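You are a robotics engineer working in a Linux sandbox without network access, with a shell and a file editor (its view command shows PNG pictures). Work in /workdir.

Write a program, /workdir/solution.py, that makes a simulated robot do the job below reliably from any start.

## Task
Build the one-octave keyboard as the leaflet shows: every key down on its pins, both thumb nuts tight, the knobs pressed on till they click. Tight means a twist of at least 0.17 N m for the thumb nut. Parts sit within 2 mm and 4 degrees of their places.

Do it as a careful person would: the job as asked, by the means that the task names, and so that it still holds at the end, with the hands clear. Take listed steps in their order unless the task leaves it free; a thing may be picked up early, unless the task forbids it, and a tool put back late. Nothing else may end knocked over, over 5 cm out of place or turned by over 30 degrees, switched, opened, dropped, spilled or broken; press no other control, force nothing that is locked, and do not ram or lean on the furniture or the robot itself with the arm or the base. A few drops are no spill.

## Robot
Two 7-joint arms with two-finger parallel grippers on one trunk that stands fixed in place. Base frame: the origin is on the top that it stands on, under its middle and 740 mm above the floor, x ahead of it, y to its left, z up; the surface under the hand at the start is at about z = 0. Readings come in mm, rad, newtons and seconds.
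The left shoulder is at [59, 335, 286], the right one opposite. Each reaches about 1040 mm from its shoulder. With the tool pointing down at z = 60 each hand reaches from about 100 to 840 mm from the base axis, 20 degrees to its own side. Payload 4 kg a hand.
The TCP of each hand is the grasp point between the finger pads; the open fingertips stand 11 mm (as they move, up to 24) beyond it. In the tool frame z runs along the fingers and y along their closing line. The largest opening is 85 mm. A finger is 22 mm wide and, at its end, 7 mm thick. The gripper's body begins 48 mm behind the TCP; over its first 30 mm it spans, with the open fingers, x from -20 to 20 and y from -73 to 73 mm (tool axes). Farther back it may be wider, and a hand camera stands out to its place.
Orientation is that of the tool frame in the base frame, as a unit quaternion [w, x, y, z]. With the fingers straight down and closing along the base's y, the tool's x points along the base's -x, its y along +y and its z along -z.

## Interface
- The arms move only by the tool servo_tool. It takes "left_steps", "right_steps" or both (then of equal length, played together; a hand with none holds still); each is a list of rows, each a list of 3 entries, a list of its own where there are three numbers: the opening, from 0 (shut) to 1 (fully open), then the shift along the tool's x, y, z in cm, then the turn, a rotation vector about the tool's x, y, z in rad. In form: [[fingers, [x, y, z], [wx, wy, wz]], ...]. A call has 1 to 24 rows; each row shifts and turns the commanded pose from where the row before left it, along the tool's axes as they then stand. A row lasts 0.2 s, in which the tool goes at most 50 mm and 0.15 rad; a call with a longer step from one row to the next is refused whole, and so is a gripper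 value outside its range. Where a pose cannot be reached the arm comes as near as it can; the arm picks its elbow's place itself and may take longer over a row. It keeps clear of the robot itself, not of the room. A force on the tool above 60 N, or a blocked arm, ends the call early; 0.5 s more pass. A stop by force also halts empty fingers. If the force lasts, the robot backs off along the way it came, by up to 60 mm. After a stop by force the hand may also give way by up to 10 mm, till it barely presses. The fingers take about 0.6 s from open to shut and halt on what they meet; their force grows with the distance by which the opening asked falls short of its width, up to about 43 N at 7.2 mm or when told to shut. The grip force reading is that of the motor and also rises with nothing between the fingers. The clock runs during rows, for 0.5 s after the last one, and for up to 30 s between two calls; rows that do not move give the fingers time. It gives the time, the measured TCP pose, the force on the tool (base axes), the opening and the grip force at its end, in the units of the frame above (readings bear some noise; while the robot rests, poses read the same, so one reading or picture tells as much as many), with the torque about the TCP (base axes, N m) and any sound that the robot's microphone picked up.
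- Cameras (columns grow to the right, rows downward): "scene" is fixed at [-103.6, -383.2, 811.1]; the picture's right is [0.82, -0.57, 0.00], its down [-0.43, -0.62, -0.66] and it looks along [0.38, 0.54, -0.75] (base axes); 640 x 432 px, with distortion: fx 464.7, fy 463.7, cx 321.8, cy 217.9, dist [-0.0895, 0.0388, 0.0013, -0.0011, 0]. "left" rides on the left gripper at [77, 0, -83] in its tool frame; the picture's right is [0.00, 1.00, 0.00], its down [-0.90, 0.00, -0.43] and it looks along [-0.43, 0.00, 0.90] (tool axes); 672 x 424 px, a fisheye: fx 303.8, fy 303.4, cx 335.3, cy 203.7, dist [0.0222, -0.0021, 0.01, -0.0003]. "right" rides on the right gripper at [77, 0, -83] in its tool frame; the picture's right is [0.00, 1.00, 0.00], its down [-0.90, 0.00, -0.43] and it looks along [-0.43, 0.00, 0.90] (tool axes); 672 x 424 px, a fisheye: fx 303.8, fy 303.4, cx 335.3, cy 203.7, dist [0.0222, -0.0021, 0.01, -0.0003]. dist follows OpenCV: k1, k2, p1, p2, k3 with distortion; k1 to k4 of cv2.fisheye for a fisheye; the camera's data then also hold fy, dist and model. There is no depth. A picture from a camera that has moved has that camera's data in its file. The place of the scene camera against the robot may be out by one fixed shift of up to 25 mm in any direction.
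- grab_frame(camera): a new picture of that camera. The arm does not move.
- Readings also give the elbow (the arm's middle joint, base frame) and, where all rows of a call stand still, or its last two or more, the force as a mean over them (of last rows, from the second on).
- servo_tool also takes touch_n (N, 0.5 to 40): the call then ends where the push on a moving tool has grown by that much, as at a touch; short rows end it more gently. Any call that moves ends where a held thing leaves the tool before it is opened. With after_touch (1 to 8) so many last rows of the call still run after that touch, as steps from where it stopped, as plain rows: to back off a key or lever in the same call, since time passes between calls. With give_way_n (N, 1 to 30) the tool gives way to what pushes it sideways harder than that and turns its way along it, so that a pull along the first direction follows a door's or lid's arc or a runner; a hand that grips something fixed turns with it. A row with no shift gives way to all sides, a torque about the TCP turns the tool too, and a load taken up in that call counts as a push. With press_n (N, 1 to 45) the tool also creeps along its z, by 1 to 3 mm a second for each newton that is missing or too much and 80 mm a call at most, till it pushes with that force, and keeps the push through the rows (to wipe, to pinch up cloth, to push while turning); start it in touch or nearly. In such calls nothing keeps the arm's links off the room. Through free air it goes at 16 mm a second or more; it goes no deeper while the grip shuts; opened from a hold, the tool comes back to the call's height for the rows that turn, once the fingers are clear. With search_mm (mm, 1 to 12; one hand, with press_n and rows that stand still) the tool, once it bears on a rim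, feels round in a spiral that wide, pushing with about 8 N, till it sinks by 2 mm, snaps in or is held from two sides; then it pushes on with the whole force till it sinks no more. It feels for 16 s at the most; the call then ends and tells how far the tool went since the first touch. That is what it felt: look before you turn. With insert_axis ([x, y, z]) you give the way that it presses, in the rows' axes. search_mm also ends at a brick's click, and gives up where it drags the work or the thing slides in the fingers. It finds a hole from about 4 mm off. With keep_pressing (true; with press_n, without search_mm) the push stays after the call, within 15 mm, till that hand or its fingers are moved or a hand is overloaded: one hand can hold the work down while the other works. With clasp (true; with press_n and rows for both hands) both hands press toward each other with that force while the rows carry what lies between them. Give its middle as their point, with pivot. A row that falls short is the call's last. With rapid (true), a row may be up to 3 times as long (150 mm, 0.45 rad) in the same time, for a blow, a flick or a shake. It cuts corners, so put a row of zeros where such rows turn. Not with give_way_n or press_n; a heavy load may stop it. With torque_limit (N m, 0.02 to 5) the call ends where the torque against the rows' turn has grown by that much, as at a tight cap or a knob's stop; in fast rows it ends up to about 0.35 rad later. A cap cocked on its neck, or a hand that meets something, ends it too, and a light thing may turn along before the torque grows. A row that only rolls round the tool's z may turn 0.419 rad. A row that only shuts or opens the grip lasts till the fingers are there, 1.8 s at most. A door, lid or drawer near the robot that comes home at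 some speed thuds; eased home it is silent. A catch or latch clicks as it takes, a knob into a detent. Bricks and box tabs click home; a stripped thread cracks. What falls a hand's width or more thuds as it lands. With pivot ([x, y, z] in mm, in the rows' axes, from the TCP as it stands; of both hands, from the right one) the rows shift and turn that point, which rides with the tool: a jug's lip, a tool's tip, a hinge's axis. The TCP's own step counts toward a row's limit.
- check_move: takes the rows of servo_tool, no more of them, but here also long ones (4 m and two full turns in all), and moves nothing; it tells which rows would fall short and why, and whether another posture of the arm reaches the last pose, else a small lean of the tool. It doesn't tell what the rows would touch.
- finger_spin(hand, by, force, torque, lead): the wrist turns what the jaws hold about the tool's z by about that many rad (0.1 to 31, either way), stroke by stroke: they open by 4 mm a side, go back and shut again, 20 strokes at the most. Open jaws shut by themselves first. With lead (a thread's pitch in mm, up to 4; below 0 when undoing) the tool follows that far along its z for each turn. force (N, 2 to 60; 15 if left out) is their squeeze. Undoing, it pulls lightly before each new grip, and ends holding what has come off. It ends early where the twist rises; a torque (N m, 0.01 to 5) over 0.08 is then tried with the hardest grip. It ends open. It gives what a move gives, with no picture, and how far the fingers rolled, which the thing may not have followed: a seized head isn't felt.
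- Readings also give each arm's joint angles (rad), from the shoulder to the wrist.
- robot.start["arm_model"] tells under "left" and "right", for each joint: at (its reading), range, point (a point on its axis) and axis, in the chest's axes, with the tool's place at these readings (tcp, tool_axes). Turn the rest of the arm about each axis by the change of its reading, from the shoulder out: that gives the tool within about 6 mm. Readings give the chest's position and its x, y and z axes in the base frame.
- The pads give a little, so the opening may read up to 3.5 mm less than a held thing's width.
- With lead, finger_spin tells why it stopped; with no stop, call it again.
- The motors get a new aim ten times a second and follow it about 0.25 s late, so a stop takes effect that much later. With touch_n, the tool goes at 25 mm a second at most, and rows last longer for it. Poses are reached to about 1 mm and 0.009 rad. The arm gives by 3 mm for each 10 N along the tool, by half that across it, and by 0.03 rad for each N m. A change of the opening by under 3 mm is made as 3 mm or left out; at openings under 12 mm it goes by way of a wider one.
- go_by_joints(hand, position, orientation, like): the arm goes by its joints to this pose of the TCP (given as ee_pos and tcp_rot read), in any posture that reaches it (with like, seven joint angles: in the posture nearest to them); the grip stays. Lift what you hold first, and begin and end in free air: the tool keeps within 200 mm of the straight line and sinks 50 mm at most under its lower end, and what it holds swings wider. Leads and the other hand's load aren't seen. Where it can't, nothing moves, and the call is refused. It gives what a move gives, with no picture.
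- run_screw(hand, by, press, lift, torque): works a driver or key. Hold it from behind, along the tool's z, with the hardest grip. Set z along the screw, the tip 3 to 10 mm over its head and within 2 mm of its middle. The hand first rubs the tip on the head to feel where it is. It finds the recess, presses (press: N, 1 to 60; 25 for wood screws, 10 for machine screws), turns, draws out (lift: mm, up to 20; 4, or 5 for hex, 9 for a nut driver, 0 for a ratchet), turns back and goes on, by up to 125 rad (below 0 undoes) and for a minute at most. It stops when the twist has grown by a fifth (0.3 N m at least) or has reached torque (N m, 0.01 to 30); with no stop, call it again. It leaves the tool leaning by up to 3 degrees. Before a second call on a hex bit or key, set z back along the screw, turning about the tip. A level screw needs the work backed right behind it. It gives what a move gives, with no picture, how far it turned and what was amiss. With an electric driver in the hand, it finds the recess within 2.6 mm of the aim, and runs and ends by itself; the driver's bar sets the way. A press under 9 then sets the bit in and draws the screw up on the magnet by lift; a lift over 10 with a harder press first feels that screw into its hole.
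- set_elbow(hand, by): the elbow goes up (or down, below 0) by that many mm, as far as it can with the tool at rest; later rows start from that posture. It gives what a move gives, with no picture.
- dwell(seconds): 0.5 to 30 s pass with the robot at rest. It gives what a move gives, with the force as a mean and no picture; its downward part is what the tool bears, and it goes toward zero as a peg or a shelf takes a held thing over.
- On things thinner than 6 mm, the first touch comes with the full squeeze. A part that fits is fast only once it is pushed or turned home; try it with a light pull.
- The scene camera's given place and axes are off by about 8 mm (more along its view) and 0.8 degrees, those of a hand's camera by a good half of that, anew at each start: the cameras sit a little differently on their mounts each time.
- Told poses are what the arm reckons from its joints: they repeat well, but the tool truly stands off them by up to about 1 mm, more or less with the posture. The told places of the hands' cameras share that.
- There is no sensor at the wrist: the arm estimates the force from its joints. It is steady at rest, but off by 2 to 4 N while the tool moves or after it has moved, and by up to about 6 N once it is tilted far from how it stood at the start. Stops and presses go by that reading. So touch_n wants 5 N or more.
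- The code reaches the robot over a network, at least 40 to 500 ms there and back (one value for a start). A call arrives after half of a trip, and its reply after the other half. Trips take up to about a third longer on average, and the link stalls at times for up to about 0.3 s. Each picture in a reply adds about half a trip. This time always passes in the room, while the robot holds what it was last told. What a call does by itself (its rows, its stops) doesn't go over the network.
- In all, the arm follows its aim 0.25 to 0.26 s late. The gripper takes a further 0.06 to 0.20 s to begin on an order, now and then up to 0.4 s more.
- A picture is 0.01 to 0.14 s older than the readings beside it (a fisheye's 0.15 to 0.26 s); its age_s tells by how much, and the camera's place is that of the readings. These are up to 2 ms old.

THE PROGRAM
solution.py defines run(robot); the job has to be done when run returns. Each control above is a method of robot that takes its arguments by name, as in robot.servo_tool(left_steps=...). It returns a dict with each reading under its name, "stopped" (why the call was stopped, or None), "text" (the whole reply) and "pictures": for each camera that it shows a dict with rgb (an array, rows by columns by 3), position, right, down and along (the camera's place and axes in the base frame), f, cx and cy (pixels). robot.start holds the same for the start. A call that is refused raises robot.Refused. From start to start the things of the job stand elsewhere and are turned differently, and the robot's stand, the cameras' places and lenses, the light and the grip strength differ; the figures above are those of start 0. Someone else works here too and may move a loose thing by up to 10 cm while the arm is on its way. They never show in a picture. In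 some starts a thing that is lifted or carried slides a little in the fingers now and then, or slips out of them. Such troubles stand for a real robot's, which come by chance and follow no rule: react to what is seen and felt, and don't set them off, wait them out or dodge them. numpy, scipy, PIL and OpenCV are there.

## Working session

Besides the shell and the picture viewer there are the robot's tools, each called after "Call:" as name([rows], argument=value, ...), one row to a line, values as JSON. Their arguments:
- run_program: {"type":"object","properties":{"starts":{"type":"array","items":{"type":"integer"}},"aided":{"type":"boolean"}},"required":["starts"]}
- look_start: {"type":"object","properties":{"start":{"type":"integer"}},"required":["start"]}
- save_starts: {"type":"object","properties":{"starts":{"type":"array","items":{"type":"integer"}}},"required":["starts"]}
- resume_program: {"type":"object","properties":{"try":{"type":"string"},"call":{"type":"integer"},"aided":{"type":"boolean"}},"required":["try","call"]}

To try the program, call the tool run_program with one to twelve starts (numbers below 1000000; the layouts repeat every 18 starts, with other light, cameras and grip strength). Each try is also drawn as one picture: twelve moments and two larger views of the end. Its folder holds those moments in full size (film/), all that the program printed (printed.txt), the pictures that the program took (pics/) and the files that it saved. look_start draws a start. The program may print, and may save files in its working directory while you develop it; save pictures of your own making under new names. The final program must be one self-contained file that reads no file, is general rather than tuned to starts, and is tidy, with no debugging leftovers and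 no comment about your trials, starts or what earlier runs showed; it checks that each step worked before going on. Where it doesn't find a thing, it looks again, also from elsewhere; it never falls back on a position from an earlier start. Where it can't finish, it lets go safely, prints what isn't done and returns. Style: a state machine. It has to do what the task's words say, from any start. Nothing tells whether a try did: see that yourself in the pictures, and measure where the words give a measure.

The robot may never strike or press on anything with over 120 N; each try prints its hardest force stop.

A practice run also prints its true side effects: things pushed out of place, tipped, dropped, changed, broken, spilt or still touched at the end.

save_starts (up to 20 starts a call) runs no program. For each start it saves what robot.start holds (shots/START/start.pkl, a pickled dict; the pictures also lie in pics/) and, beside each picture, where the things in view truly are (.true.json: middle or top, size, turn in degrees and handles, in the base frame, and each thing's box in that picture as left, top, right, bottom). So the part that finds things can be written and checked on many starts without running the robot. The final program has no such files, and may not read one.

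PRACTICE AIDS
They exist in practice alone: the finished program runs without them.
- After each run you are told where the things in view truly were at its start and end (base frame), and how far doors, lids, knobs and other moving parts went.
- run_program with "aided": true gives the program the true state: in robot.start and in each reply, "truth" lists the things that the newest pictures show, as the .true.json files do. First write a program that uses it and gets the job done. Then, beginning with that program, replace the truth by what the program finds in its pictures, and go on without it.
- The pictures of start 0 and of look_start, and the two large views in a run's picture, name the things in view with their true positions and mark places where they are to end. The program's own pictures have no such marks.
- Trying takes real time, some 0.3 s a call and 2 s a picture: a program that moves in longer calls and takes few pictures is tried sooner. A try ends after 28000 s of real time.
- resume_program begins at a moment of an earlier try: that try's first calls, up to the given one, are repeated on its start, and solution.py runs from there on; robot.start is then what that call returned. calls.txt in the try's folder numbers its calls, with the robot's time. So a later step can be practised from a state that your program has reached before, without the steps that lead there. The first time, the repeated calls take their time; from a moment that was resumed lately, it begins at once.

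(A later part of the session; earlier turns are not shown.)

```bash
cd /workdir; sed -n 331,660p src/h_job.py
```

```text
        for grasp in ways:
            if len(options) < 40:
                seated = seatings(grasp, self.step.seat, self.built, self.case, self.room, self.around_case(thing))
                options += by_cost(self.with_winding(way) for way in seated)[:2]
        return options

    def to_table(self, ways, thing):
        """The ways to set the thing down elsewhere; the best few for each way that it can come to lie."""
        known, options = self.obstacles(thing), defaultdict(list)
        spots, sequels, costs = self.room.free_spots(known, thing.pose.p), {}, {}
        seating = min((way.cost for way in self.sequels(thing, Pose())), default=0)

        def outlook(lying, rest):
            """A move that does not turn the part gets dearer with every setback, lest it be made over and over."""
            laid = Thing(thing.kind, lying)
            how, where = (tuple(np.r_[pose.p, pose.R.flat].round(2)) for pose in (lying, rest))
            if laid.propped:
                return seating + DETOUR_COST
            if how not in sequels:
                sequels[how] = self.sequels(thing, lying)
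            if where not in costs:
                costs[where] = (least_cost(sequels[how], rest, self.room, known) + seating * (laid.turns > 0)
                                + 1.5 * self.setbacks * (laid.turns == thing.turns))
            return costs[where]
        for grasp in ways:
            alike = options[grasp.askew, Thing(thing.kind, grasp.lying).turns]
            if len(alike) < 45:
                alike += by_cost(map(self.with_winding, stagings(grasp, spots, outlook, self.room, known)))[:3]
        return sum(options.values(), [])

    def sequels(self, thing, lying):
        """The grasps that bring the thing nearer to its seat once it lies so, wherever that may be."""
        laid = Thing(thing.kind, lying)
        grips = grips_to_turn(laid) if laid.turns else grips_from_above(laid.kind)
        ways = by_cost(Grasp(arm, laid, grip, grip, after, width, min(width + 14, FULL_OPENING), cost)
                       for grip, width, cost, after in grips for arm in self.ready_arms
                       if all(pointing_down(pose @ grip, width) for pose in (lying, after)))
        if laid.turns:
            return [way for way in ways if Thing(laid.kind, way.lying).turns < laid.turns]
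        return by_cost(self.to_seat(ways, thing))

    def with_winding(self, way):
        """Adds a little for the turn of the wrist between taking and putting."""
        take, put = (way.arm.swing(pose @ way.grip) for pose in (way.thing.pose, way.rest or self.case @ way.seat))
        return replace(way, cost=way.cost + 0.1 * abs(put - take))

    def asides(self, grip):
        """Ways to set the part in the fingers down on a free spot."""
        if self.grasp.thing.kind is PANEL_KIND:
            return []
        return self.to_table([replace(self.grasp, grip=grip, seat=None)], self.grasp.thing)

    def options(self):
        """The ways to go on with this step, best first. A part that has fallen is cleared first."""
        things = self.candidates()
        fallen = [thing for thing in things if thing.turns or thing.propped]
        for group in (fallen, [thing for thing in things if thing not in fallen]):
            ways = {thing: self.cheapest(thing) for thing in group}
            direct = by_cost(way for thing in group for way in self.to_seat(ways[thing], thing))[:14]
            yield from (way for way in direct if way.cost < DETOUR_COST)
            staged = by_cost(way for thing in group for way in self.to_table(ways[thing], thing))[:18]
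            yield from by_cost([way for way in direct if way.cost >= DETOUR_COST]
                               + [replace(way, cost=way.cost + DETOUR_COST) for way in staged])

    def choose(self):
        if not self.candidates():
            return self.survey
        for arm in self.arms:
            if arm.flipped:
                self.park(arm)
        if self.shifts < 4 and not self.step.kind.round and awkwardness(self.ready_arms, self.case, self.stage) > 60:
            return self.shift_case
        hopeful = len(self.parked) < 2
        for grasp in self.options():
            arm, thing = grasp.arm, grasp.thing
            take, put = thing.pose @ grasp.take, (grasp.rest or self.case @ grasp.seat) @ grasp.grip
            if strain(arm, take) + strain(arm, put) == math.inf:
                continue
            self.use(arm)
            look, hover = arm.within_reach(take.backed(LOOK_HEIGHT)), put.raised(thing.kind.entry + HOVER_HEIGHT)
            arm.opening = grasp.opening
            self.path = self.route(arm, look, TRAVEL_HEIGHT, but=thing)
            fetch = self.path and self.path + [take, take.raised(45)]
            if fetch and arm.can_follow(fetch + arm.leg(fetch[-1], hover, arm.swing(take), arm.swing(put)) + [put]):
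                self.grasp = grasp
                note("chosen", self.step.name, grasp)
                return self.approach
            if arm in self.parked:
                arm.barred.append(put if fetch and arm.can_follow(fetch) else take)
                hopeful = len(arm.barred) < 40
        for arm in self.arms:
            self.park(arm)
            arm.straighten()
        if hopeful:
            return self.choose
        self.lift_bars()
        self.cornered = max(self.candidates(), key=lambda thing: thing.turns + thing.propped)
        return self.setback("out of reach", self.drag if self.setbacks % 2 else self.survey)

    def approach(self):
        thing = self.grasp.thing
        self.parked.discard(self.arm)
        if not self.arm.go_or_return(self.path):
            self.park(self.arm)
            return self.setback("the arm could not get to it", self.survey if self.setbacks % 3 == 2 else self.choose)
        if thing.propped:
            return self.grip
        views, others = [self.arm.look()], self.visible(thing)
        if thing.turns:
            seen = refit(views, thing, others)
        else:
            rivals = identify(views, WHITE_KINDS if thing.kind in WHITE_KINDS else [thing.kind], thing.pose, others)
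            seen = max(rivals, key=lambda rival: rival.merit + 0.1 * rival.resembles(thing))
        if thing.kind is NUT_KIND:
            over = refit(views, refit(views, thing.turned(RESTS[5]), others), others)
            seen = over if over.merit > seen.merit + 0.05 else seen
        seen = right_side_up(views, seen)
        note("seen", seen, thing.pose.twist_to(seen.pose))
        if seen.merit < LEAST_MERIT:
            return self.mislay(thing, "no longer where it was")
        same = seen.resembles(thing)
        thing.kind, thing.pose, thing.merit = seen.kind, seen.pose, 1
        return self.grip if same else self.setback("not as it was seen before", self.choose)

    def grip(self):
        arm, grasp = self.arm, self.grasp
        tool = grasp.thing.pose @ grasp.take
        if not (arm.move(tool.backed(20), touch_n=TOUCH) and arm.move(tool.backed(3), touch_n=TOUCH)
                and arm.settle(tool, touch_n=TOUCH)):
            self.back_off()
            grasp.thing.shunned.append(grasp.take)
            self.cornered = grasp.thing
            return self.setback("something is in the way of the fingers",
                                self.drag if len(grasp.thing.shunned) > 1 else self.choose)
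        arm.set_opening(0)
        if not grasp.narrowest - 3 < arm.gap < grasp.width + 3:
            arm.set_opening(max(grasp.opening, arm.gap + 6))
            self.back_off()
            return self.mislay(grasp.thing, "the fingers did not get it")
        self.things.remove(grasp.thing)
        if arm.gap > grasp.width + 0.6 and norm(grasp.grip.twist_to(grasp.take)[3:]) > 0.1:     # it stays askew
            self.grasp = grasp = (self.asides(grasp.take) + [grasp])[0]
        self.held = self.gripped = grasp.grip.nudged(tool.twist_to(arm.tool) * (1, 0, 1, 0, 1, 0)).inv()
        if grasp.thing.kind is PANEL_KIND:     # its stand stays behind
            self.room = self.room.adding(PANEL, grasp.thing.pose.raised(-5))
        self.tries, self.home, arm.sounds = 0, False, ""
        return self.carry

    def carry(self):
        arrived = self.bring(self.step.kind.entry + HOVER_HEIGHT)
        if self.lost_grip():
            return self.dropped
        return self.align if arrived else self.setback("could not be brought to its place", self.put_back)

    def set_down(self):
        arm, grasp = self.arm, self.grasp
        free = arm.move(self.over_goal(6), touch_n=TOUCH)
        if free:
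            arm.move(self.over_goal(-0.5), touch_n=6, stride=1.5)
        if self.lost_grip():
            return self.dropped
        if not free and self.setbacks < MOST_SETBACKS:
            arm.move(self.over_goal(30))
            self.room = self.room.adding(grasp.thing.kind.shape, grasp.rest)
            return self.setback("no room to set it down", self.put_back)
        arm.set_opening(grasp.width + 9)
        self.things.append(Thing(grasp.thing.kind, grasp.rest))
        self.held = None
        self.back_off()
        if grasp.askew:
            return self.mislay(self.things[-1], "set down, to fall onto a flat")
        return self.setback("set down, to be gripped anew", self.choose)

    def put_back(self):
        for self.grasp in self.asides(self.held.inv()) + [replace(self.grasp, seat=None, rest=self.grasp.thing.pose)]:
            if self.bring(15):
                break
        state = self.set_down()
        return (self.search if self.lost else self.survey) if state == self.choose else state

    def dropped(self):
        self.lost, self.held = self.arm.tool @ self.held, None
        self.back_off()
        return self.setback("it slipped from the fingers", self.search)

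    # ---- states that fit a part

    def align(self):
        arm, kind = self.arm, self.step.kind
        view = arm.look()
        guess = arm.tool @ self.gripped
        fit = fit_held(view, kind, guess, SLIDE_LEADS[self.tries])
        note("held", guess.twist_to(fit.pose), fit.support, merit([view], kind.shape, fit.pose))
        if fit.support > 0.4:
            self.held = arm.tool.inv() @ fit.pose
        if self.grasp.rest:
            return self.set_down
        if fit.support > 0.4 and self.follow_case([view], [(kind.shape, fit.pose)]):
            return self.insert
        arm.move(arm.tool)
        return self.dropped if self.lost_grip() else self.setback("cannot be seen over its place", self.put_back)

    def insert(self):
        arm, grasp, kind = self.arm, self.grasp, self.step.kind
        free = arm.settle(self.over_goal(kind.entry + 2), touch_n=TOUCH)
        if free and not kind.round:
            free = arm.move(self.over_goal(kind.caught + 4), touch_n=TOUCH)
        if free:
            arm.move(self.over_goal(grasp.release), touch_n=TOUCH, stride=3)
        if kind.round and self.tries and not self.lost_grip() and arm.tool.p[2] > self.over_goal(kind.caught).p[2]:
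            arm.feel_for_hole()
        left = arm.tool.p[2] - self.over_goal(0).p[2]
        note("inserted", left, self.over_goal(left).twist_to(arm.tool), arm.force)
        if self.lost_grip():
            return self.dropped
        if left < kind.caught:
            self.tries = 0
            return self.tighten if kind is NUT_KIND else self.release
        arm.move(self.over_goal(kind.entry + HOVER_HEIGHT), rest=2)
        self.tries += 1
        return self.align if self.tries < len(SLIDE_LEADS) else self.setback("does not go on its pins", self.put_back)

    def return_to_seat(self):
        """Goes back to a part that is caught on its seat but not home."""
        self.returns += 1
        for self.grasp in self.sequels(Thing(self.step.kind, self.case @ self.step.seat), Pose())[:20]:
            self.use(self.arm)
            self.arm.opening = self.grasp.opening
            if self.travel(self.arm, (self.case @ self.grasp.seat @ self.grasp.grip).raised(30), TRAVEL_HEIGHT):
                return self.tighten if self.step.kind is NUT_KIND else self.press
        self.lost = self.case @ self.step.seat
        return self.setback("out of reach", self.search)

    def release(self):
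        self.arm.set_opening(self.grasp.width + (8 if self.step.kind.round else 4.5))
        self.held = None
        return self.press

    def press(self):
        """Presses the part home with the shut fingers, which also feel how high it stands."""
        arm, kind, seat = self.arm, self.step.kind, self.case @ self.grasp.seat
        tool = seat @ pinch(*kind.top, heading(seat.inv() @ arm.tool), -lean(self.grasp.grip)[1], 0)
        arm.move(arm.tool.raised(tool.p[2] + kind.caught + 6 - arm.tool.p[2]), rest=0)
        arm.set_opening(0)
        arm.move(tool.raised(kind.caught))
        for force in (26, 36) if kind is KNOB_KIND else (TOUCH, 18):
            arm.move(tool.raised(-8 - force / 2), touch_n=force, stride=2.5)
            left = arm.tool.p[2] - tool.p[2]
            note("pressed", force, left, arm.force, arm.sounds)
            arm.move(tool.raised(kind.caught), rest=0)
            self.home = -3 < left < 1.8 and (kind is not KNOB_KIND or "snap" in arm.sounds or (force > 30 and left < 1))
            if self.home:
                break
        return self.check

    def tighten(self):
        """The nut is tight when a fresh try no longer turns it. The hand drifts as it spins and is set right in between."""
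        arm, width = self.arm, self.grasp.width
        middle = (self.case @ self.grasp.seat @ self.grasp.grip).raised(2).p
        for _ in range(9):
            if self.held is None:
                if arm.gap < width + 6:
                    arm.set_opening(width + 11)
                arm.settle(hand_pose(*middle, heading(arm.tool)), touch_n=TOUCH)
            self.held = None
            rolled, stopped = arm.spin(NUT_TORQUE)
            if "torque" in stopped and rolled < 1 and arm.gap > width:
                return self.press
        return self.check

    def check(self):
        arm, seat = self.arm, self.case @ self.grasp.seat
        arm.move(arm.within_reach(arm.tool.raised((seat @ self.grasp.grip).p[2] + LOOK_HEIGHT - arm.tool.p[2])), rest=0)
        arm.opening = max(self.grasp.opening, 40)
        arm.move(arm.tool, rest=4)
        views = [arm.look()]
        if self.is_seated(views) or (self.follow_case(views) and self.is_seated(views)):
            return self.accept
        self.lost = seat
        return self.setback("does not sit right", self.search)

    def accept(self):
        self.built = self.built.joined(self.step.kind.shape, self.step.seat.p)
        self.done.append(self.step)
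        self.grasp, self.lost, self.home, self.setbacks, self.returns = None, None, False, 0, 0
        self.lift_bars()
        return self.choose if len(self.done) < len(STEPS) else self.inspect

    def inspect(self):
        views = self.view_closely(self.nearest_arms(self.case.p)[0], self.case.p, 37)
        if views:
            case = fit_shape(views, self.built, self.case, (2, 2, 1, 0.002, 0.002, 0.01), (5, 3, 2, 2)).pose
            parts = {step: (step.kind.shape, case @ step.seat) for step in STEPS}
            for step in STEPS:
                others = [(CASE, case)] + [part for other, part in parts.items() if other is not step]
                if not on_seat(views, step.kind, case @ step.seat, others):
                    print(f"{step.name}: not clearly seen on its seat at the end")
        return self.finish

    def finish(self):
        if self.held is not None:
            self.put_back()
        for arm in self.arms:
            self.park(arm)
        if len(self.done) < len(STEPS):
            print("Not done:", ", ".join(step.name for step in STEPS[len(self.done):]))

    def after_trouble(self, state, trouble):
        """The state to go on with after the robot refused a call or a reckoning failed."""
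        if state == self.finish or len(self.done) == len(STEPS):
            return None if state == self.finish else self.finish
        return self.setback(repr(trouble), self.survey if self.held is None else self.put_back)


def run(robot):
    job = Job(robot)
    state = job.start
    while state:
        try:
            state = state()
        except (robot.Refused, ValueError, IndexError, cv2.error) as trouble:
            state = job.after_trouble(state, trouble)
```

```bash
cd /workdir; cat src/g_plan.py; cat tmp/r5.py tmp/ff.py
```

```text
# ---------------------------------------------------------------- planning

PITCHES = (0, 0.25, -0.25, 0.5, -0.5, 0.75, -0.75)
ROLLS = (0.2, -0.2, 0.36, -0.36)
STEEPEST = 1.1
LOOK_HEIGHT, HOVER_HEIGHT = 55.0, 5.0
MIDDLE_OF_TABLE = vec(300, 0, 0)


# Boxes (tool frame) around the knuckles, the camera with its bracket, the box opposite to it and the wrist's housing.
HAND_FITTINGS = [((-12, -68, -78), (12, -55, -45)), ((-12, 55, -78), (12, 68, -45)), ((70, -18, -112), (101, 18, -79)),
                 ((40, -18, -125), (70, 18, -100)), ((-56, -18, -113), (-36, 18, -73)), ((40, -46, -167), (75, 46, -137))]


@lru_cache
def hand_points(gap):
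    """Points (tool frame) that fill the gripper, its camera and the wrist."""
    spacings = (7, 9, 18, 24) * 2
    parts = [lattice(low + 1, high - 1, spacing) for (low, high), spacing in zip(hand_blocks(gap), spacings)]
    wrist = lattice((-45, -45, -WRIST_LENGTH), (45, 45, -130), 30)
    return np.vstack(parts + [lattice(low, high, 20) for low, high in HAND_FITTINGS] + [wrist[norm(wrist[:, :2]) < 50]])


def pinch(x, y, low, yaw, pitch, gap):
    """The tool pose that has the fingertips around this spot and no lower than low."""
    tool = hand_pose(0, 0, 0, yaw, pitch)
    corner = tool((11 * np.sign(pitch), 0, tip_reach(gap)))
    spot = tool((8 * np.sign(pitch), 0, tip_reach(gap)))
    return tool.shifted((x - spot[0], y - spot[1], low - corner[2]))


class Room:
    """What stands on the table: a map of heights for unknown things, and the shapes of the known."""

    def __init__(self, heights=None):
        self.heights = height_map([]) if heights is None else heights
        self.widened = cv2.dilate(self.heights, disc(24))

    def adding(self, shape, pose):
        """The same with something unknown of this shape."""
        return Room(np.maximum(self.heights, height_map([(shape, pose)])))

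    def crowding(self, points, known):
        """Grows with every point that lies in something, and a little with every one that comes near."""
        cost = sum(weight * (ramp(heights - points[:, 2], -2, 15) * (heights > 0)).sum()
                   for heights, weight in ((on_map(self.heights, points), 0.15), (on_map(self.widened, points), 0.03)))
        for shape, pose in known:
            half = np.ptp(shape.blocks, axis=(0, 1)) / 2
            middle = pose(shape.blocks.min(axis=(0, 1)) + half)
            near = (abs(points - middle) < abs(pose.R) @ half + 5).all(1)
            if near.any():
                depth = depth_in(shape, pose, points[near])
                cost += 0.5 * (depth > 0).sum() + 0.05 * ramp(depth, -4, 0).sum()
        return cost

    def free_spots(self, known, near, count=8):
        """Places on the table with much room around them, toward the middle between the arms."""
        room = CELL * cv2.distanceTransform((self.heights + height_map(known) == 0).astype(np.uint8), cv2.DIST_L2, 5)
        worth = np.minimum(room, 110) - 0.05 * norm(GROUND - near) - 0.15 * norm(GROUND - MIDDLE_OF_TABLE)
        spots = []
        for _ in range(count):
            spots.append(GROUND.reshape(-1, 3)[worth.argmax()])
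            worth[norm(GROUND - spots[-1]) < 80] = -math.inf
        return spots


def plan_route(arm, room, known, goal, goal_swing, body, height):
    """The least crowded way up, across and down for a body of points in the tool's frame."""
    start, swings = arm.tool, (arm.winding(), goal_swing)

    def attempt(level, leave, arrive):
        lifted = [arm.within_reach(pose.raised(level - pose.p[2])) if pose.p[2] < level - 3 else pose
                  for pose in (start, goal)]
        aside = [pose if shift is None else arm.within_reach(pose.shifted(shift))
                 for pose, shift in zip(lifted, (leave, arrive))]
        across = arm.path([lifted[0], *aside, lifted[1]], *swings, 1)
        crowding = room.crowding(np.vstack([pose(body) for pose in across]) - (0, 0, 12), known)
        path = (arm.path([start, lifted[0]], swings[0], swings[0], 0) + across
                + arm.path([lifted[1], goal], swings[1], swings[1], 0))
        return crowding + 0.03 * len(path) + 0.004 * (level - height), crowding, (level, leave, arrive), path
    shifts = [reach * vec(math.cos(a), math.sin(a), 0) for reach in (70, 150) for a in (2.2, math.pi, -2.2)]
    best = attempt(height, None, None)
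    for which, choices in ((0, height + vec(20, 40, 70, 110)), (1, shifts), (2, shifts), (0, height + vec(0, 20, 40, 70))):
        if best[1] > 0.05:
            tries = [attempt(*best[2][:which], choice, *best[2][which + 1:]) for choice in choices]
            best = min([best] + tries, key=lambda option: option[0])
    return best[3]


def strain(arm, tool):
    """How near a pose comes to the arm's limits; infinite beyond them."""
    span, swing, wrist = arm.span(tool), arm.swing(tool), tool.backed(WRIST_LENGTH).p[:2]
    to_other = norm(wrist - arm.shoulder[:2] * (1, -1))
    if (not (NEAREST < span < FARTHEST and -0.05 < swing < 5.85) or arm.polar(tool.p)[0] < 115 or to_other < 155
            or any(norm(tool.p - other.p) < 30 and abs(tool.R - other.R).max() < 0.2 for other in arm.barred)):
        return math.inf
    down, bend = arm.bend(tool)
    to_trunk = norm(np.linspace(arm.shoulder[:2], wrist, 20)).min()
    return (ramp(span, NEAREST + 25, NEAREST) + ramp(span, FARTHEST - 30, FARTHEST) + 3 * ramp(to_other, 200, 155)
            + 3 * ramp(to_trunk, 85, 40) + 1.5 * ramp(abs(swing - 2.9), 2.5, 2.95) + 5 * ramp(down, 0.2, -0.1)
            + (4 * ramp(bend, 1.6, 1.85) if bend < 1.85 else math.inf))


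def pointing_down(tool, gap):
    """Whether the hand is not too far tilted, and clear of the table."""
    return (tool.R[2, 2] < -math.cos(STEEPEST) and abs(tool.R[2, 1]) < 0.5
            and tool(hand_points(gap))[:, 2].min() > 1.2)


@dataclass(eq=False)
class Grasp:
    """One way to take a thing to its seat, or to another place on the table."""
    arm: Arm
    thing: Thing
    grip: Pose          # the tool in the thing's frame while it is held
    take: Pose          # the same before the fingers have closed and set the thing straight
    lying: Pose         # how the thing can be set down from this grip
    width: float
    opening: float
    cost: float
    seat: Pose = None       # in the case's frame
    release: float = 0.0    # how high over the seat the fingers have to let go
    rest: Pose = None       # on the table

    @property
    def askew(self):
        return Thing(self.thing.kind, self.lying).propped

    @property
    def narrowest(self):
        """How far the fingers may close on the part; a key that is gripped askew may turn flat between them."""
        return BLACK_KIND.size[0] if self.askew else self.width


def grips_from_above(kind):
    """Grips of an upright part, each with its width, its cost and the way that it sets the part down."""
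    yaws = np.arange(12) * math.pi / 6 if kind.round else vec(0, math.pi) + (1 - kind.across) * math.pi / 2
    for (rank, (x, y, low, width)), yaw, pitch in product(enumerate(kind.holds), yaws, PITCHES):
        cost = 0.3 * rank + (30 if kind is PANEL_KIND else 4) * abs(pitch)
        yield pinch(x, y, low, yaw, pitch, width), width, cost, Pose()


def grips_to_turn(thing):
    """The same for a part that lies wrong. The fingers go as deep as the table lets them before and after the turn."""
    kind, up = thing.kind, thing.pose.R[2]
    spins = math.atan2(up[1], up[0]) + np.arange(12) * math.pi / 6 if kind.round else (0,)
    rests = [(rest, turns) for rest, turns in zip(RESTS, kind.turns) if turns < thing.turns or rest is thing.rest]
    for (rank, (axis, spot, width)), (rest, turns), spin in product(enumerate(kind.pinches), rests, spins):
        frame = rot((0, 0, spin))
        rest = rest @ frame.T
        if abs(frame[:, axis] @ rest[2]) > 0.1 or abs(frame[:, axis] @ up) > (0.25 if kind.round else 0.5):
            continue
        lying = Pose(Z * kind.drop(rest @ frame) - rest @ kind.middle * (1, 1, 0), rest)
        for way, pitch in product((-1, 1), np.arange(-8, 9) * math.pi / 24):
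            closing = way * frame[:, axis]
            along = -rot(pitch * closing) @ rest[2]
            side, tip = np.cross(closing, along), spot + 7 * along
            for pose in (thing.pose, lying):
                upward = unit(pose.R[2] - closing * (closing @ pose.R[2]))
                tip = tip + upward * max(0, 2.2 + 11 * abs(side @ upward) + (width / 2 + 8) * abs(closing @ pose.R[2])
                                         - pose(tip)[2])
            grip = Pose(tip - tip_reach(width) * along, np.c_[side, closing, along])
            depth, slant = (tip - spot) @ along, 1 + max(along @ up, along @ rest[2])
            if depth > -4 and depth_in(kind.shape, Pose(), grip(hand_points(width + 1))).max() < 0:
                yield grip, width, 0.05 * rank + 0.02 * width + 0.2 * (7 - depth) + 3 * slant + 4 * turns, lying


def grips_askew(thing):
    """The same for a key that lies on an edge. It is set down like that, and then falls onto a flat."""
    kind, across = thing.kind, unit(np.cross(Y, thing.pose.R[2]))
    rest = np.array([across, Y, np.cross(across, Y)])
    lying = Pose(Z * kind.drop(rest) - rest @ kind.middle * (1, 1, 0), rest)
    if kind in KEY_KINDS and Thing(kind, lying).propped:
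        for (_, y, _, _), yaw, pitch in product(kind.holds, (-math.pi / 2, math.pi / 2), PITCHES):
            corners = lying(np.vstack([lattice(low, high, 999) for low, high in kind.shape.blocks if low[1] < y < high[1]]))
            left, right = corners[corners[:, 0].argmin()], corners[corners[:, 0].argmax()]
            width, low = round(right[0] - left[0], 1), max(min(left[2], right[2]) - 4, 2)
            yield lying.inv() @ pinch((left[0] + right[0]) / 2, y, low, yaw, pitch, width), width, 9 + 4 * abs(pitch), lying


def grasps(arm, thing, room, known):
    """The ways in which the arm can take the thing. Beside something tall, the hand leans away from it."""
    kind, upright = thing.kind, thing.turns == 0
    known = known if upright else known + [(kind.shape, thing.pose)]

    def grasp(grip, width, cost, lying, roll):
        if upright:
            grip = grip.raised(np.clip(1.5 - (thing.pose @ grip)(hand_points(width))[:, 2].min(), 0, 3))
        tip = Pose(grip((0, 0, tip_reach(width) - 3)))
        take = tip @ Pose(R=rot(roll * unit(np.cross(Z, grip.R[:, 1])))) @ tip.inv() @ grip
        tool = thing.pose @ take
        cost += 5 * abs(roll) + strain(arm, tool)
        cost += 8 * sum(norm(take.twist_to(other) * (1, 1, 1, 40, 40, 40)) < 6 for other in thing.shunned)
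        if cost < math.inf and pointing_down(tool, width):
            gaps = [(min(width + spare + round(10 * abs(roll)), FULL_OPENING), toll) for spare, toll in ((14, 0), (8, 0.4))]
            crowding, opening = min((room.crowding(tool(hand_points(gap)), known) + toll, gap) for gap, toll in gaps)
            return Grasp(arm, thing, grip, take, lying, width, opening, cost + crowding * (1 + len(thing.shunned)))
    grips = list(grips_from_above(kind) if upright else grips_to_turn(thing))
    ways = [way for grip in grips if (way := grasp(*grip, 0))]
    if upright and kind.across == 0 and min((way.cost for way in ways), default=9) > 1.5:
        ways += [way for grip in grips for roll in ROLLS if (way := grasp(*grip, roll))]
    return ways + [way for grip in grips_askew(thing) if thing.propped and (way := grasp(*grip, 0))]


def seatings(grasp, seat, built, case, room, known):
    """The grasp with each way to set its thing on the seat (case frame)."""
    arm, kind = grasp.arm, grasp.thing.kind
    if grasp.thing.turns or grasp.askew or (kind is NUT_KIND and norm(lean(grasp.grip)) > 0.01):
        return
    for turn in np.arange(8) * math.pi / 4 if kind.round else (0,):
        turned = seat @ Pose.flat(0, 0, 0, turn)
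        tool = case @ turned @ grasp.grip
        cost = strain(arm, tool)
        if cost < math.inf:
            points = tool(hand_points(grasp.width + 4))
            low = points[points[:, 2] < 75]
            clear = [lift for lift in np.arange(0, kind.caught - 1, 1.0)
                     if max(depth_in(shape, case, low + (0, 0, lift)).max() for shape in (built, PINS)) < 0.3]
            if clear:
                cost += 0.05 * clear[0] + room.crowding(points + (0, 0, clear[0]), known)
                yield replace(grasp, seat=turned, release=clear[0], cost=grasp.cost + cost)


def stagings(grasp, spots, outlook, room, known):
    """The grasp with each way to set its thing down on a free spot; outlook tells what going on from there costs."""
    arm, thing = grasp.arm, grasp.thing
    body = cargo_points(thing.kind, grasp.grip.inv(), grasp.opening)
    if pointing_down(grasp.lying @ grasp.grip, grasp.width):
        for spot, yaw in product(spots, np.arange(8) * math.pi / 4):
            goal = Pose.flat(*spot, yaw) @ grasp.lying
            tool = goal @ grasp.grip
            cost = strain(arm, tool) + 0.002 * norm(goal.p - thing.pose.p)
            if cost < math.inf and (cost := cost + outlook(grasp.lying, goal)) < math.inf:
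                yield replace(grasp, rest=goal, cost=grasp.cost + cost + room.crowding(tool(body), known))


def drags(arms, thing, room, known):
    """How to draw a thing into the open with the shut fingertips on its top: the shift, and the arms and poses for it."""
    middle, half = thing.kind.middle, vec(*thing.kind.size) / 2
    body, halo = (thing.pose(middle + lattice(-half - margin, half + margin, 9)) for margin in (-1, 22))

    def hindrance(shift):
        swept = [body + share * shift for share in (0.1, 0.3, 0.6, 1)]
        return 0.01 * norm(shift) + 3 * room.crowding(np.vstack(swept), known) + room.crowding(halo + shift, known)

    def toil(way):
        arm, tool = way
        ends = tool, tool.shifted(shift)
        return 2 * norm(lean(tool)) + sum(strain(arm, end) + room.crowding(end(hand_points(0)), known) for end in ends)
    shift = min((far * vec(math.cos(angle), math.sin(angle), 0)
                 for far, angle in product((30, 60, 100), np.arange(16) * math.pi / 8)), key=hindrance)
    tools = [pinch(*thing.pose(middle + half * thing.level), yaw, pitch, 0)
             for yaw, pitch in product(thing.pose.yaw + np.arange(8) * math.pi / 4, PITCHES[:5])]
    return shift, sorted(product(arms, tools), key=toil)


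def least_cost(ways, pose, room, known):
    """What the cheapest of these grasps costs on a thing that lies so."""
    least = math.inf
    for way in ways:
        tool = pose @ way.grip
        if way.cost < least and (cost := way.cost + strain(way.arm, tool)) < least:
            least = min(least, cost + room.crowding(tool(hand_points(way.opening)), known))
    return least


def by_cost(ways):
    return sorted(ways, key=lambda way: way.cost)


def awkwardness(arms, case, steps):
    """How hard it is for the arms to reach these seats of a case that stands so."""
    def toil(step):
        least = 100
        for grip, _, cost, _ in sorted(grips_from_above(step.kind), key=lambda grip: grip[2]):
            if cost < least and (cost == 0 or step.kind is not NUT_KIND):
                least = min(least, *(cost + strain(arm, case @ step.seat @ grip) for arm in arms))
        return least
    return sum(map(toil, steps))


def better_place(arms, case, steps, room, known):
    """Where the case had best be slid to, over free table and no farther than these steps need."""
    body = lattice((-117, -92, 3), (117, 92, 23), 10)

    def cost(goal):
        way, far = case.twist_to(goal), norm(goal.p - case.p)
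        swept = np.vstack([case.nudged(way * share)(body) for share in np.linspace(1, 0, 1 + int(far / 50), False)])
        return awkwardness(arms, goal, steps) + 3 * room.crowding(swept, known) + 0.03 * far + 5 * abs(way[5])
    moves = product((25, 45, 80, 115, 150), np.arange(12) * math.pi / 6, (0, 0.2, -0.2))
    return min((case @ Pose.flat(far * math.cos(angle), far * math.sin(angle), 0, turn) for far, angle, turn in moves), key=cost)


def cargo_points(kind, held, gap):
    """The hand with what it holds."""
    return np.vstack([hand_points(gap)] + [held(lattice(low, high, 12)) for low, high in kind.shape.blocks])
exec(open('/workdir/tmp/ff.py').read().split("if __name__")[0])
run='022_start43'
for job,V,n in cases(run):
    if n!=32: continue
    known=job.visible(); f=find_fallen(TopView(V),job.step.kind,job.lost,140,known); print(f.pose.p,f.pose.R[2],f.merit)
    for piv in (f.kind.middle, vec(f.kind.holds[0][0],0,8)):
      for rest in RESTS:
        if abs(rest[1,1])>.9:
            t=replace(f,pose=f.pose@Pose(piv,rest)@Pose(-piv)); a=refit(V,refit(V,t,known,True),known,True)
            print(piv,a.pose.p,a.pose.R[2],round(a.merit,2),a.propped)
exec(open('/workdir/dev/dv.py').read())
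def vw(run,n):
    d=pickle.load(open('/workdir/runs/%s/v%03d.pkl'%(run,n),'rb')); return View(d['pic'],Pose(d['p'],d['R']),CAMERA_MOUNT.nudged(d['mount']),d['gap'])
def cases(run):
    S=states(run)
    for a,b in zip(S,S[1:]):
        if a[2]=='search': yield job_at(run,a),[vw(run,n) for n in range(a[1],b[1])],a[1]
if __name__=='__main__':
  run=sys.argv[1]
  for job,V,n in cases(run):
    if n==int(sys.argv[2]):
        kind=eval(sys.argv[3]); top=TopView(V)
        print(job.lost.p,len(job.things),[(t.kind.name,t.pose.p) for t in job.things])
        table=on_map(top.table,job.lost.p); print('table',table)
        f=find_fallen(top,kind,job.lost,140,job.visible()); print(f.pose.p,f.pose.R[2],f.merit)
        ims=[]
        for v in V:
            c=Clues(v,kind.colour,table,job.visible()); ims.append(np.vstack([bgr(v),np.dstack([255*c.colour,c.edges.max(0),c.edges.max(0)])[::-1,::-1].astype(np.uint8)]))
        cv2.imwrite('tmp/a.png',np.hstack(ims))
```

```bash
cd /workdir; cat src/c_models.py; cat tmp/q5.py; cat dev/dv.py
```

```text
# ---------------------------------------------------------------- the kit, in mm
# Every part has its origin under its middle, x toward the player's right and y toward the rear.

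PITCH = 23.5
WHITE_PLACES = [(k - 3.5) * PITCH for k in range(8)]
BLACK_PLACES = [k * PITCH for k in (-3, -2, 0, 1, 2)]
STUD_PLACES, SHAFT_PLACES, POST_ROW = (-96.0, 96.0), (-46.0, 0.0, 46.0), 64.0
WHITE_PIN_ROW, BLACK_PIN_ROW, REAR_PIN_ROW = -60.0, -22.0, 35.8
FELT_TOP, BLOCK_TOP, POST_TOP = 17.2, 40.6, 60.5
WHITE_HOLE, HEAD_HOLE, BLACK_HOLE, PANEL_HOLES = 54.0, -41.8, 30.7, 9.0
PANEL_THICKNESS, NUT_HEIGHT, KNOB_HEIGHT = 6.0, 14.0, 17.0
THREAD_PITCH = 1.0
X, Y, Z = np.eye(3)


def case_shape():
    shape = Shape(3.0)
    shape.box((-94.5, -83.3, 0), (94.5, 83.5, 15.7))
    shape.box((-94.5, 48.8, 15.7), (94.5, 83.5, BLOCK_TOP))
    rows = shape.edges
    shape.edges = rows[(abs(rows[:, 3]) > 0.9) & (rows[:, 2] > 1) & ~((rows[:, 1] > 0) & (rows[:, 2] < 20))]
    for front, rear in ((-70, -50), (-30, -14), (26, 46)):
        for y, way in ((front, -1), (rear, 1)):
            shape.line((-92, y, FELT_TOP), (92, y, FELT_TOP), way * Y, Z, crease=False, colour=REDNESS)
            shape.line((-92, y, 15.7), (92, y, 15.7), way * Y, -Z, crease=False, colour=REDNESS)
    for side in (-1, 1):
        shape.box((side * 94.5, -85.7, 2.5), (side * 111, 25, 23.4), radius=2.7)
        shape.box((side * 94.5, 25, 2.5), (side * 111, 86.3, 40.7), radius=2.7)
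        for front, rear in ((-83, -72), (-48, -32), (-11, 24)):
            shape.line((side * 94.5, front, 15.7), (side * 94.5, rear, 15.7), Z, -side * X, colour=REDNESS)
    for x in STUD_PLACES:
        shape.rod(x, POST_ROW, 3.1, 43, 58)
    for x in SHAFT_PLACES:
        shape.rod(x, POST_ROW - 0.3, 2.4, 43, 58)
    shape.spacing = 1.5
    for places, row in ((WHITE_PLACES, WHITE_PIN_ROW), (BLACK_PLACES, BLACK_PIN_ROW)):
        for x in places:
            shape.rod(x, row, 1.5, 18.5, 23, colour=REDNESS)
            shape.rod(x, REAR_PIN_ROW, 1.5, 18.5, 25, colour=REDNESS)
    return shape


def white_shape(left_notch, right_notch):
    shape = Shape(2.0)
    head, notch, end = 11.4, -19, 64
    left, right = -5.75 if left_notch else -head, 5.75 if right_notch else head
    shape.prism([(-head, -end), (head, -end)] + [(head, notch), (right, notch)] * right_notch
                + [(right, end), (left, end)] + [(left, notch), (-head, notch)] * left_notch, 1, 16)
    shape.block((-head, -end, 0), (head, notch, 16))
    shape.block((left, -end, 0), (right, end, 16))
    shape.ring(0, WHITE_HOLE, 16, 1.8, hole=True, count=12)
    for y in (WHITE_HOLE, HEAD_HOLE):
        shape.ring(0, y, 0, 1.8, up=-1, hole=True, count=12)
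    return shape


def black_shape():
    shape = Shape(2.0)
    body, ridge, end, front, rear, low, top = 5.3, 4.85, 40.4, -35.2, 17.7, 16, 28
    slope = unit(vec(0, low - top, front + end))
    for way in (-1, 1):
        x, r, flank = way * body, way * ridge, unit(vec(way * (top - low), 0, body - ridge))
        shape.line((x, -end, 1), (x, end, 1), way * X, -Z)
        shape.line((x, rear, low), (x, end, low), way * X, Z)
        shape.line((r, front, top), (r, rear, top), flank, Z)
        shape.line((x, -end, 0), (x, -end, low), way * X, -Y)
        shape.line((x, end, 0), (x, end, low), way * X, Y)
        shape.line((x, -end, low), (r, front, top), flank, slope)
        shape.line((x, rear, low), (r, rear, top), flank, Y)
        shape.line((x, -end, low), (x, rear, low), way * X, flank, crease=False)
        shape.line((-body, way * end, 1), (body, way * end, 1), way * Y, -Z)
    shape.line((-body, end, low), (body, end, low), Y, Z)
    shape.line((-body, -end, low), (body, -end, low), -Y, slope)
    shape.line((-ridge, front, top), (ridge, front, top), slope, Z)
    shape.line((-ridge, rear, top), (ridge, rear, top), Y, Z)
    shape.block((-body, -end, 0), (body, end, low))
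    shape.block((-ridge, front, 0), (ridge, rear, top))
    shape.ring(0, BLACK_HOLE, low, 1.8, hole=True, count=12)
    return shape


def panel_shape():
    shape = Shape(3.0)
    shape.box((-111, -29, 0), (111, 29, PANEL_THICKNESS))
    for places, radius in ((STUD_PLACES, 3.3), (SHAFT_PLACES, 3.1)):
        for x in places:
            shape.ring(x, PANEL_HOLES, PANEL_THICKNESS, radius, hole=True, count=16)
    return shape


def round_shape(radius, bottom, rim, marks):
    """An upright cylinder with round marks on its ends, each given by its height and radius."""
    shape = Shape(2.0)
    shape.ring(0, 0, rim, radius)
    shape.ring(0, 0, bottom, radius, up=-1)
    shape.rod(0, 0, radius, bottom + 0.5, rim - 0.5)
    for z, mark in marks:
        shape.ring(0, 0, z, mark, 1 if z > bottom else -1, hole=True, count=round(4 * mark))
    shape.block((-0.7 * radius, -0.7 * radius, bottom), (0.7 * radius, 0.7 * radius, rim))
    return shape


def pads_shape():
    """The open finger pads, in the tool's frame."""
    shape = Shape(1.5, of_hand=True)
    for way in (-1, 1):
        shape.box((-10.9, way * 42.8, -26.55), (10.9, way * 49.55, 10.9), crease=False)
    return shape


CASE, PANEL, BLACK, PADS = case_shape(), panel_shape(), black_shape(), pads_shape()
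NUT = round_shape(11.8, 6, NUT_HEIGHT, [(NUT_HEIGHT, 2.9), (1, 2.9), (1, 7.0)])
KNOB = round_shape(9.95, 1, 16.4, [(KNOB_HEIGHT, 7.3), (0, 3.1)])


# The ways a part can lie: with its +x, -x, +y, -y, +z or -z upward.
RESTS = [rot(axis * quarters * math.pi / 2) for axis, quarters in ((Y, -1), (Y, 1), (X, 1), (X, -1), (X, 0), (Y, 2))]
NEVER = 9


@dataclass(eq=False)
class Kind:
    """A sort of part and how it is handled."""
    name: str
    shape: Shape
    colour: str
    size: tuple
    holds: list             # where it is gripped from above, best first: x, y, height of the fingertips, width
    across: int             # the axis that the fingers then close along
    top: tuple = ()         # where it is pressed down
    entry: float = 0.0      # how high over its seat it meets its pins or posts
    caught: float = 0.0     # how high over its seat they all guide it
    pinches: tuple = ()     # where it is gripped to turn it over: axis, spot, width
    turns: tuple = (NEVER,) * 4 + (0, NEVER)    # how far each of the rests is from upright
    round: bool = False

    @property
    def middle(self):
        return vec(0, 0, self.size[2] / 2)

    def drop(self, turn):
        """How far the part reaches below its origin when it is so turned."""
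        up = turn[..., 2, :]
        return abs(up) @ self.size / 2 - up @ self.middle


def white_kind(left_notch, right_notch):
    x, width = 2.8 * (left_notch - right_notch), 22.4 - 5.6 * (left_notch + right_notch)
    holds = [(x, 15, 9, width), (x, -3, 9, width), (0, -38, 9, 22.4), (x, 30, 9, width)]
    pinches = [(axis, (x, y, 8), 16 if axis else width) for axis in (0, 2) for y in (5, 30, 50)]
    return Kind("white key", white_shape(left_notch, right_notch), "white", (22.5, 128, 16), holds, 0, (x, 8, 16), 22, 10,
                pinches + [(0, (0, -40, 8), 22.4), (2, (0, -40, 8), 16)], (2, 2, 1, 1.5, 0, 2))


def round_kind(name, shape, colour, width, height, entry, caught, waist):
    return Kind(name, shape, colour, (width, width, height), [(0, 0, 4, width)], 0, (0, 0, height), entry, caught,
                [(0, (0, 0, waist), width)], (1, 1, 1, 1, 0, 2), round=True)


WHITE_KINDS = C_KEY, D_KEY, E_KEY, TOP_KEY = [white_kind(*notches) for notches in ((0, 1), (1, 1), (1, 0), (0, 0))]
BLACK_KIND = Kind("black key", BLACK, "black", (10.6, 80.8, 28), [(0, y, 20, 10.5) for y in (-6, -20, 6)], 0, (0, 0, 28),
                  22, 10, [(1, (0, 0, 8), 80.5), (2, (0, -8, 14), 28), (0, (0, -22, 14), 10.5), (0, (0, 8, 14), 10.5)],
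                  (1, 1, 2, 2, 0, 2))
PANEL_KIND = Kind("panel", PANEL, "green", (222, 58, PANEL_THICKNESS), [(x, 0, 1, 58) for x in (-23.5, 0, 23.5)], 1,
                  (-23, 6, PANEL_THICKNESS), 20, 15)
NUT_KIND = round_kind("thumb nut", NUT, "yellow", 23.6, NUT_HEIGHT, 14, 9, 9.5)
KNOB_KIND = round_kind("knob", KNOB, "orange", 19.8, KNOB_HEIGHT, 13, 6, 8.5)
CASE_KIND = Kind("case", CASE, "red", (222, 172, BLOCK_TOP),
                 [(x, 66.2, low, 34.7) for low in (29, 34.5) for x in (-23, 23, -71, 71)], 1)
KEY_KINDS = WHITE_KINDS + [BLACK_KIND]


@dataclass(eq=False)
class Step:
    """A part of the leaflet and its seat in the case."""
    name: str
    kind: Kind
    seat: Pose


STEPS = ([Step("white key " + note, kind, Pose((x, REAR_PIN_ROW - WHITE_HOLE, FELT_TOP)))
          for note, kind, x in zip("C D E F G A B C'".split(), (C_KEY, D_KEY, E_KEY, C_KEY, D_KEY, D_KEY, E_KEY, TOP_KEY),
                                   WHITE_PLACES)]
         + [Step(f"black key {note}#", BLACK_KIND, Pose((x, REAR_PIN_ROW - BLACK_HOLE, FELT_TOP)))
            for note, x in zip("CDFGA", BLACK_PLACES)]
         + [Step("panel", PANEL_KIND, Pose((0, POST_ROW - PANEL_HOLES, 41.0)))]
         + [Step(side + " thumb nut", NUT_KIND, Pose((x, POST_ROW, 47.0)))
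            for side, x in zip(("left", "right"), STUD_PLACES)]
         + [Step(label + " knob", KNOB_KIND, Pose((x, POST_ROW, 48.0)))
            for label, x in zip(("pitch", "tone", "level"), SHAFT_PLACES)])


def solid(*boxes):
    shape = Shape()
    for low, high in boxes:
        shape.block(low, high)
    return shape


PINS = solid(*[((-86, row - 4, 0), (86, row + 4, top))
               for row, top in ((WHITE_PIN_ROW, 29), (BLACK_PIN_ROW, 29), (REAR_PIN_ROW, 39))],
             *[((x - 4, POST_ROW - 4, 0), (x + 4, POST_ROW + 4, POST_TOP)) for x in STUD_PLACES + SHAFT_PLACES])
TRUNK = solid(((-70, -70, 0), (58, 70, 15)), ((-70, -45, 0), (45, 45, 800)),
              ((15, 285, 0), (105, 375, 340)), ((15, -375, 0), (105, -285, 340)))
exec(open('/workdir/tmp/ff.py').read().split("if __name__")[0])
for run in sys.argv[1:]:
    out=[];T=0
    for a in states(run):
        if a[2]!='choose': continue
        job=job_at(run,a)
        if not job.candidates(): continue
        t0=time.time(); g=next(job.options(),None); T=max(T,time.time()-t0)
        if g is None: out.append('%d:NONE'%len(job.done))
        elif g.cost>2 and job.step.kind is not PANEL_KIND or g.rest: out.append('%d:%.1f%s%s'%(len(job.done),g.cost,'S' if g.rest else '','f' if g.thing.turns else ''))
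    print(run,' '.join(out),'maxT %.1f'%T,flush=True)
# dev helpers: exec the sources in one namespace
import glob,pickle,sys,os,time
sys.path.insert(0,'/workdir')
for _f in sorted(glob.glob('/workdir/src/*.py')): exec(compile(open(_f).read(),_f,'exec'))
from tools_montage import montage
np.set_printoptions(precision=3,suppress=True,linewidth=170)
def told_tool(pic):
    u,_,vt=np.linalg.svd(np.array([pic['right'],pic['down'],pic['along']]).T)
    return Pose(pic['position'],u@vt)@CAMERA_MOUNT.inv()
def oldview(f,d=np.zeros(6),gap=85):
    pic=list(pickle.load(open('/workdir/runs/'+f+'.pkl','rb'))['pictures'].values())[0]
    return View(pic,told_tool(pic),CAMERA_MOUNT.nudged(np.array(d,float)),gap)
def draw(view,items,scale=2,crop=None,gam=0.75,others=(),flip=True):
    im=cv2.resize((255*(view.image[:,:,::-1]/255)**gam).astype(np.uint8),None,fx=scale,fy=scale,interpolation=cv2.INTER_CUBIC)
    for shape,pose in items:
        m=match_edges(view,shape,pose,2,[o for o in others if o[1] is not pose])
        if not len(m.points): continue
        for a,t,e in zip(view.project(pose(m.points)),m.trust,m.misses(pose)):
            c=(0,255,0) if t>.5 and abs(e)<.9 else (0,0,255) if t>.5 else (255,128,0)
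            cv2.circle(im,(int(((a[0]+.5)*scale-.5)*16),int(((a[1]+.5)*scale-.5)*16)),13,c,-1,cv2.LINE_AA,4)
    if crop is not None:
        c=view.project(crop[0])*scale; w,h=crop[1:]
        im=cv2.getRectSubPix(im,(w,h),(float(round(c[0])),float(round(c[1]))))
    return np.ascontiguousarray(im[::-1,::-1]) if flip else im
def bundle(views,objs,g,free,mount0,reaches=(6,4,3,2,2,2),vs=(.4,.4,.4,.0015,.0015,.0015),ms=(3,3,3,.01,.01,.01),verbose=True):
    """objs: list of [builder(g), pose, sigma, view indices]; fits free params, object poses, mount and per-view errors"""
    nk=len(free);no=len(objs);nv=len(views)
    sg=np.r_[np.full(nk,1.5),np.concatenate([o[2] for o in objs]),ms,np.tile(vs,nv)]; x=np.zeros(len(sg))
    def state(x):
        gg=dict(g)
        for n,(k,v) in enumerate(zip(free,x)): gg[k]=g[k]+v+0.004+0.0011*(n*7%13)
        for i,v in enumerate(views): v.camera=v.tool@mount0.nudged(x[nk+6*no:nk+6*no+6]+x[nk+6*no+6+6*i:nk+6*no+12+6*i])
        return gg,[o[1].nudged(x[nk+6*i:nk+6*i+6]) for i,o in enumerate(objs)]
    def pts(shape,m,pose):
        r=shape.edges[m.index]; eye=pose.inv()(m.view.camera.p); ac=unit(np.cross(r[:,3:6],unit(eye-r[:,:3])))
        sgn=np.where(r[:,15]!=0,r[:,15],np.sign((ac*(r[:,6:9]+r[:,9:12])).sum(1)))
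        return r[:,:3]+ac*(sgn*r[:,12])[:,None]
    for reach in reaches:
        gg,poses=state(x); shapes=[o[0](gg) for o in objs]
        M=[(i,match_edges(views[j],shapes[i],poses[i],reach,[(shapes[k],poses[k]) for k in range(no) if k!=i])) for i,o in enumerate(objs) for j in o[3]]
        M=[m for m in M if len(m[1].points)]
        def res(x,rebuild=False):
            gg,poses=state(x); sh=[o[0](gg) for o in objs] if rebuild else shapes
            if any(len(a.edges)!=len(b.edges) for a,b in zip(sh,shapes)): return None
            return np.concatenate([((m.view.project(poses[i](pts(sh[i],m,poses[i]) if rebuild else m.points))-m.found)*m.normals).sum(1) for i,m in M])
        r=res(x); tr=np.concatenate([m.trust for i,m in M]); J=[]
        for k in range(len(x)):
            e=np.zeros(len(x));e[k]=sg[k]*1e-4; a=res(x+e,k<nk)
            J.append((a-r)*1e4 if a is not None else (r-res(x-e,True))*1e4)
        J=np.array(J).T; d=np.zeros(len(x))
        for sc in np.geomspace(.6,.25,8)*reach:
            w=tr/(1+((r+J@d)/sc)**2)**2/1.0; H=J.T@(J*w[:,None])+np.eye(len(x)); d=-np.linalg.solve(H,J.T@(w*r)+x/sg)
        x=x+d*sg
    gg,poses=state(x); sd=np.sqrt(np.diag(np.linalg.inv(H)))*sg
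    if verbose:
        print('n',len(r),'med',np.median(abs(r+J@d)[tr>.5]))
        print(', '.join('%s=%.2f(%.2f)'%(k,gg[k],s) for k,s in zip(free,sd)))
        print('mount',x[nk+6*no:nk+6*no+6]*[1,1,1,1e3,1e3,1e3],'view rms',x[nk+6*no+6:].reshape(-1,6).std(0)*[1,1,1,1e3,1e3,1e3])
        for p in poses: print(p.p,round(math.degrees(p.yaw),2),round(math.degrees(p.tilt),2),end=' | ')
        print()
    return gg,poses,mount0.nudged(x[nk+6*no:nk+6*no+6])
def view_of(f,mount=None):
    d=pickle.load(open(f if f.startswith('/') else '/workdir/runs/'+f+'.pkl','rb'))
    return View(d['pic'],Pose(d['p'],d['R']),mount or CAMERA_MOUNT,d['gap'])
SURVEY={s-108:('008' if s<117 else '009')+'_start%d'%s for s in range(108,126)}
def load_views(run,mounts=None,n=999):
    out=[]
    for f in sorted(glob.glob('/workdir/runs/%s/v*.pkl'%run))[:n]:
        d=pickle.load(open(f,'rb')); m=CAMERA_MOUNT.nudged(mounts[d['side']] if mounts else d['mount'])
        v=View(d['pic'],Pose(d['p'],d['R']),m,d['gap']); v.side=d['side']; v.name=f[-8:-4]; out.append(v)
    return out
def truth(run,name): return [Pose.flat(*t['centre'][:2],0,math.radians(t['yaw'])) for t in pickle.load(open('/workdir/runs/%s/truth.pkl'%run,'rb')) if name in t['name']]
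def bgr(v,gam=1): return np.ascontiguousarray((255*(v.image[::-1,::-1,::-1]/255)**gam).astype(np.uint8))
exec(open('/workdir/dev/persist.py').read())
def states(run):
    f=open('/workdir/runs/%s/states.pkl'%run,'rb'); out=[]
    try:
        while True: out.append(pickle.load(f))
    except EOFError: return out
def job_at(run,entry): return thaw(entry[3],lambda i:np.load('/workdir/runs/%s/big%d.npz'%(run,i))['a'],None)
```

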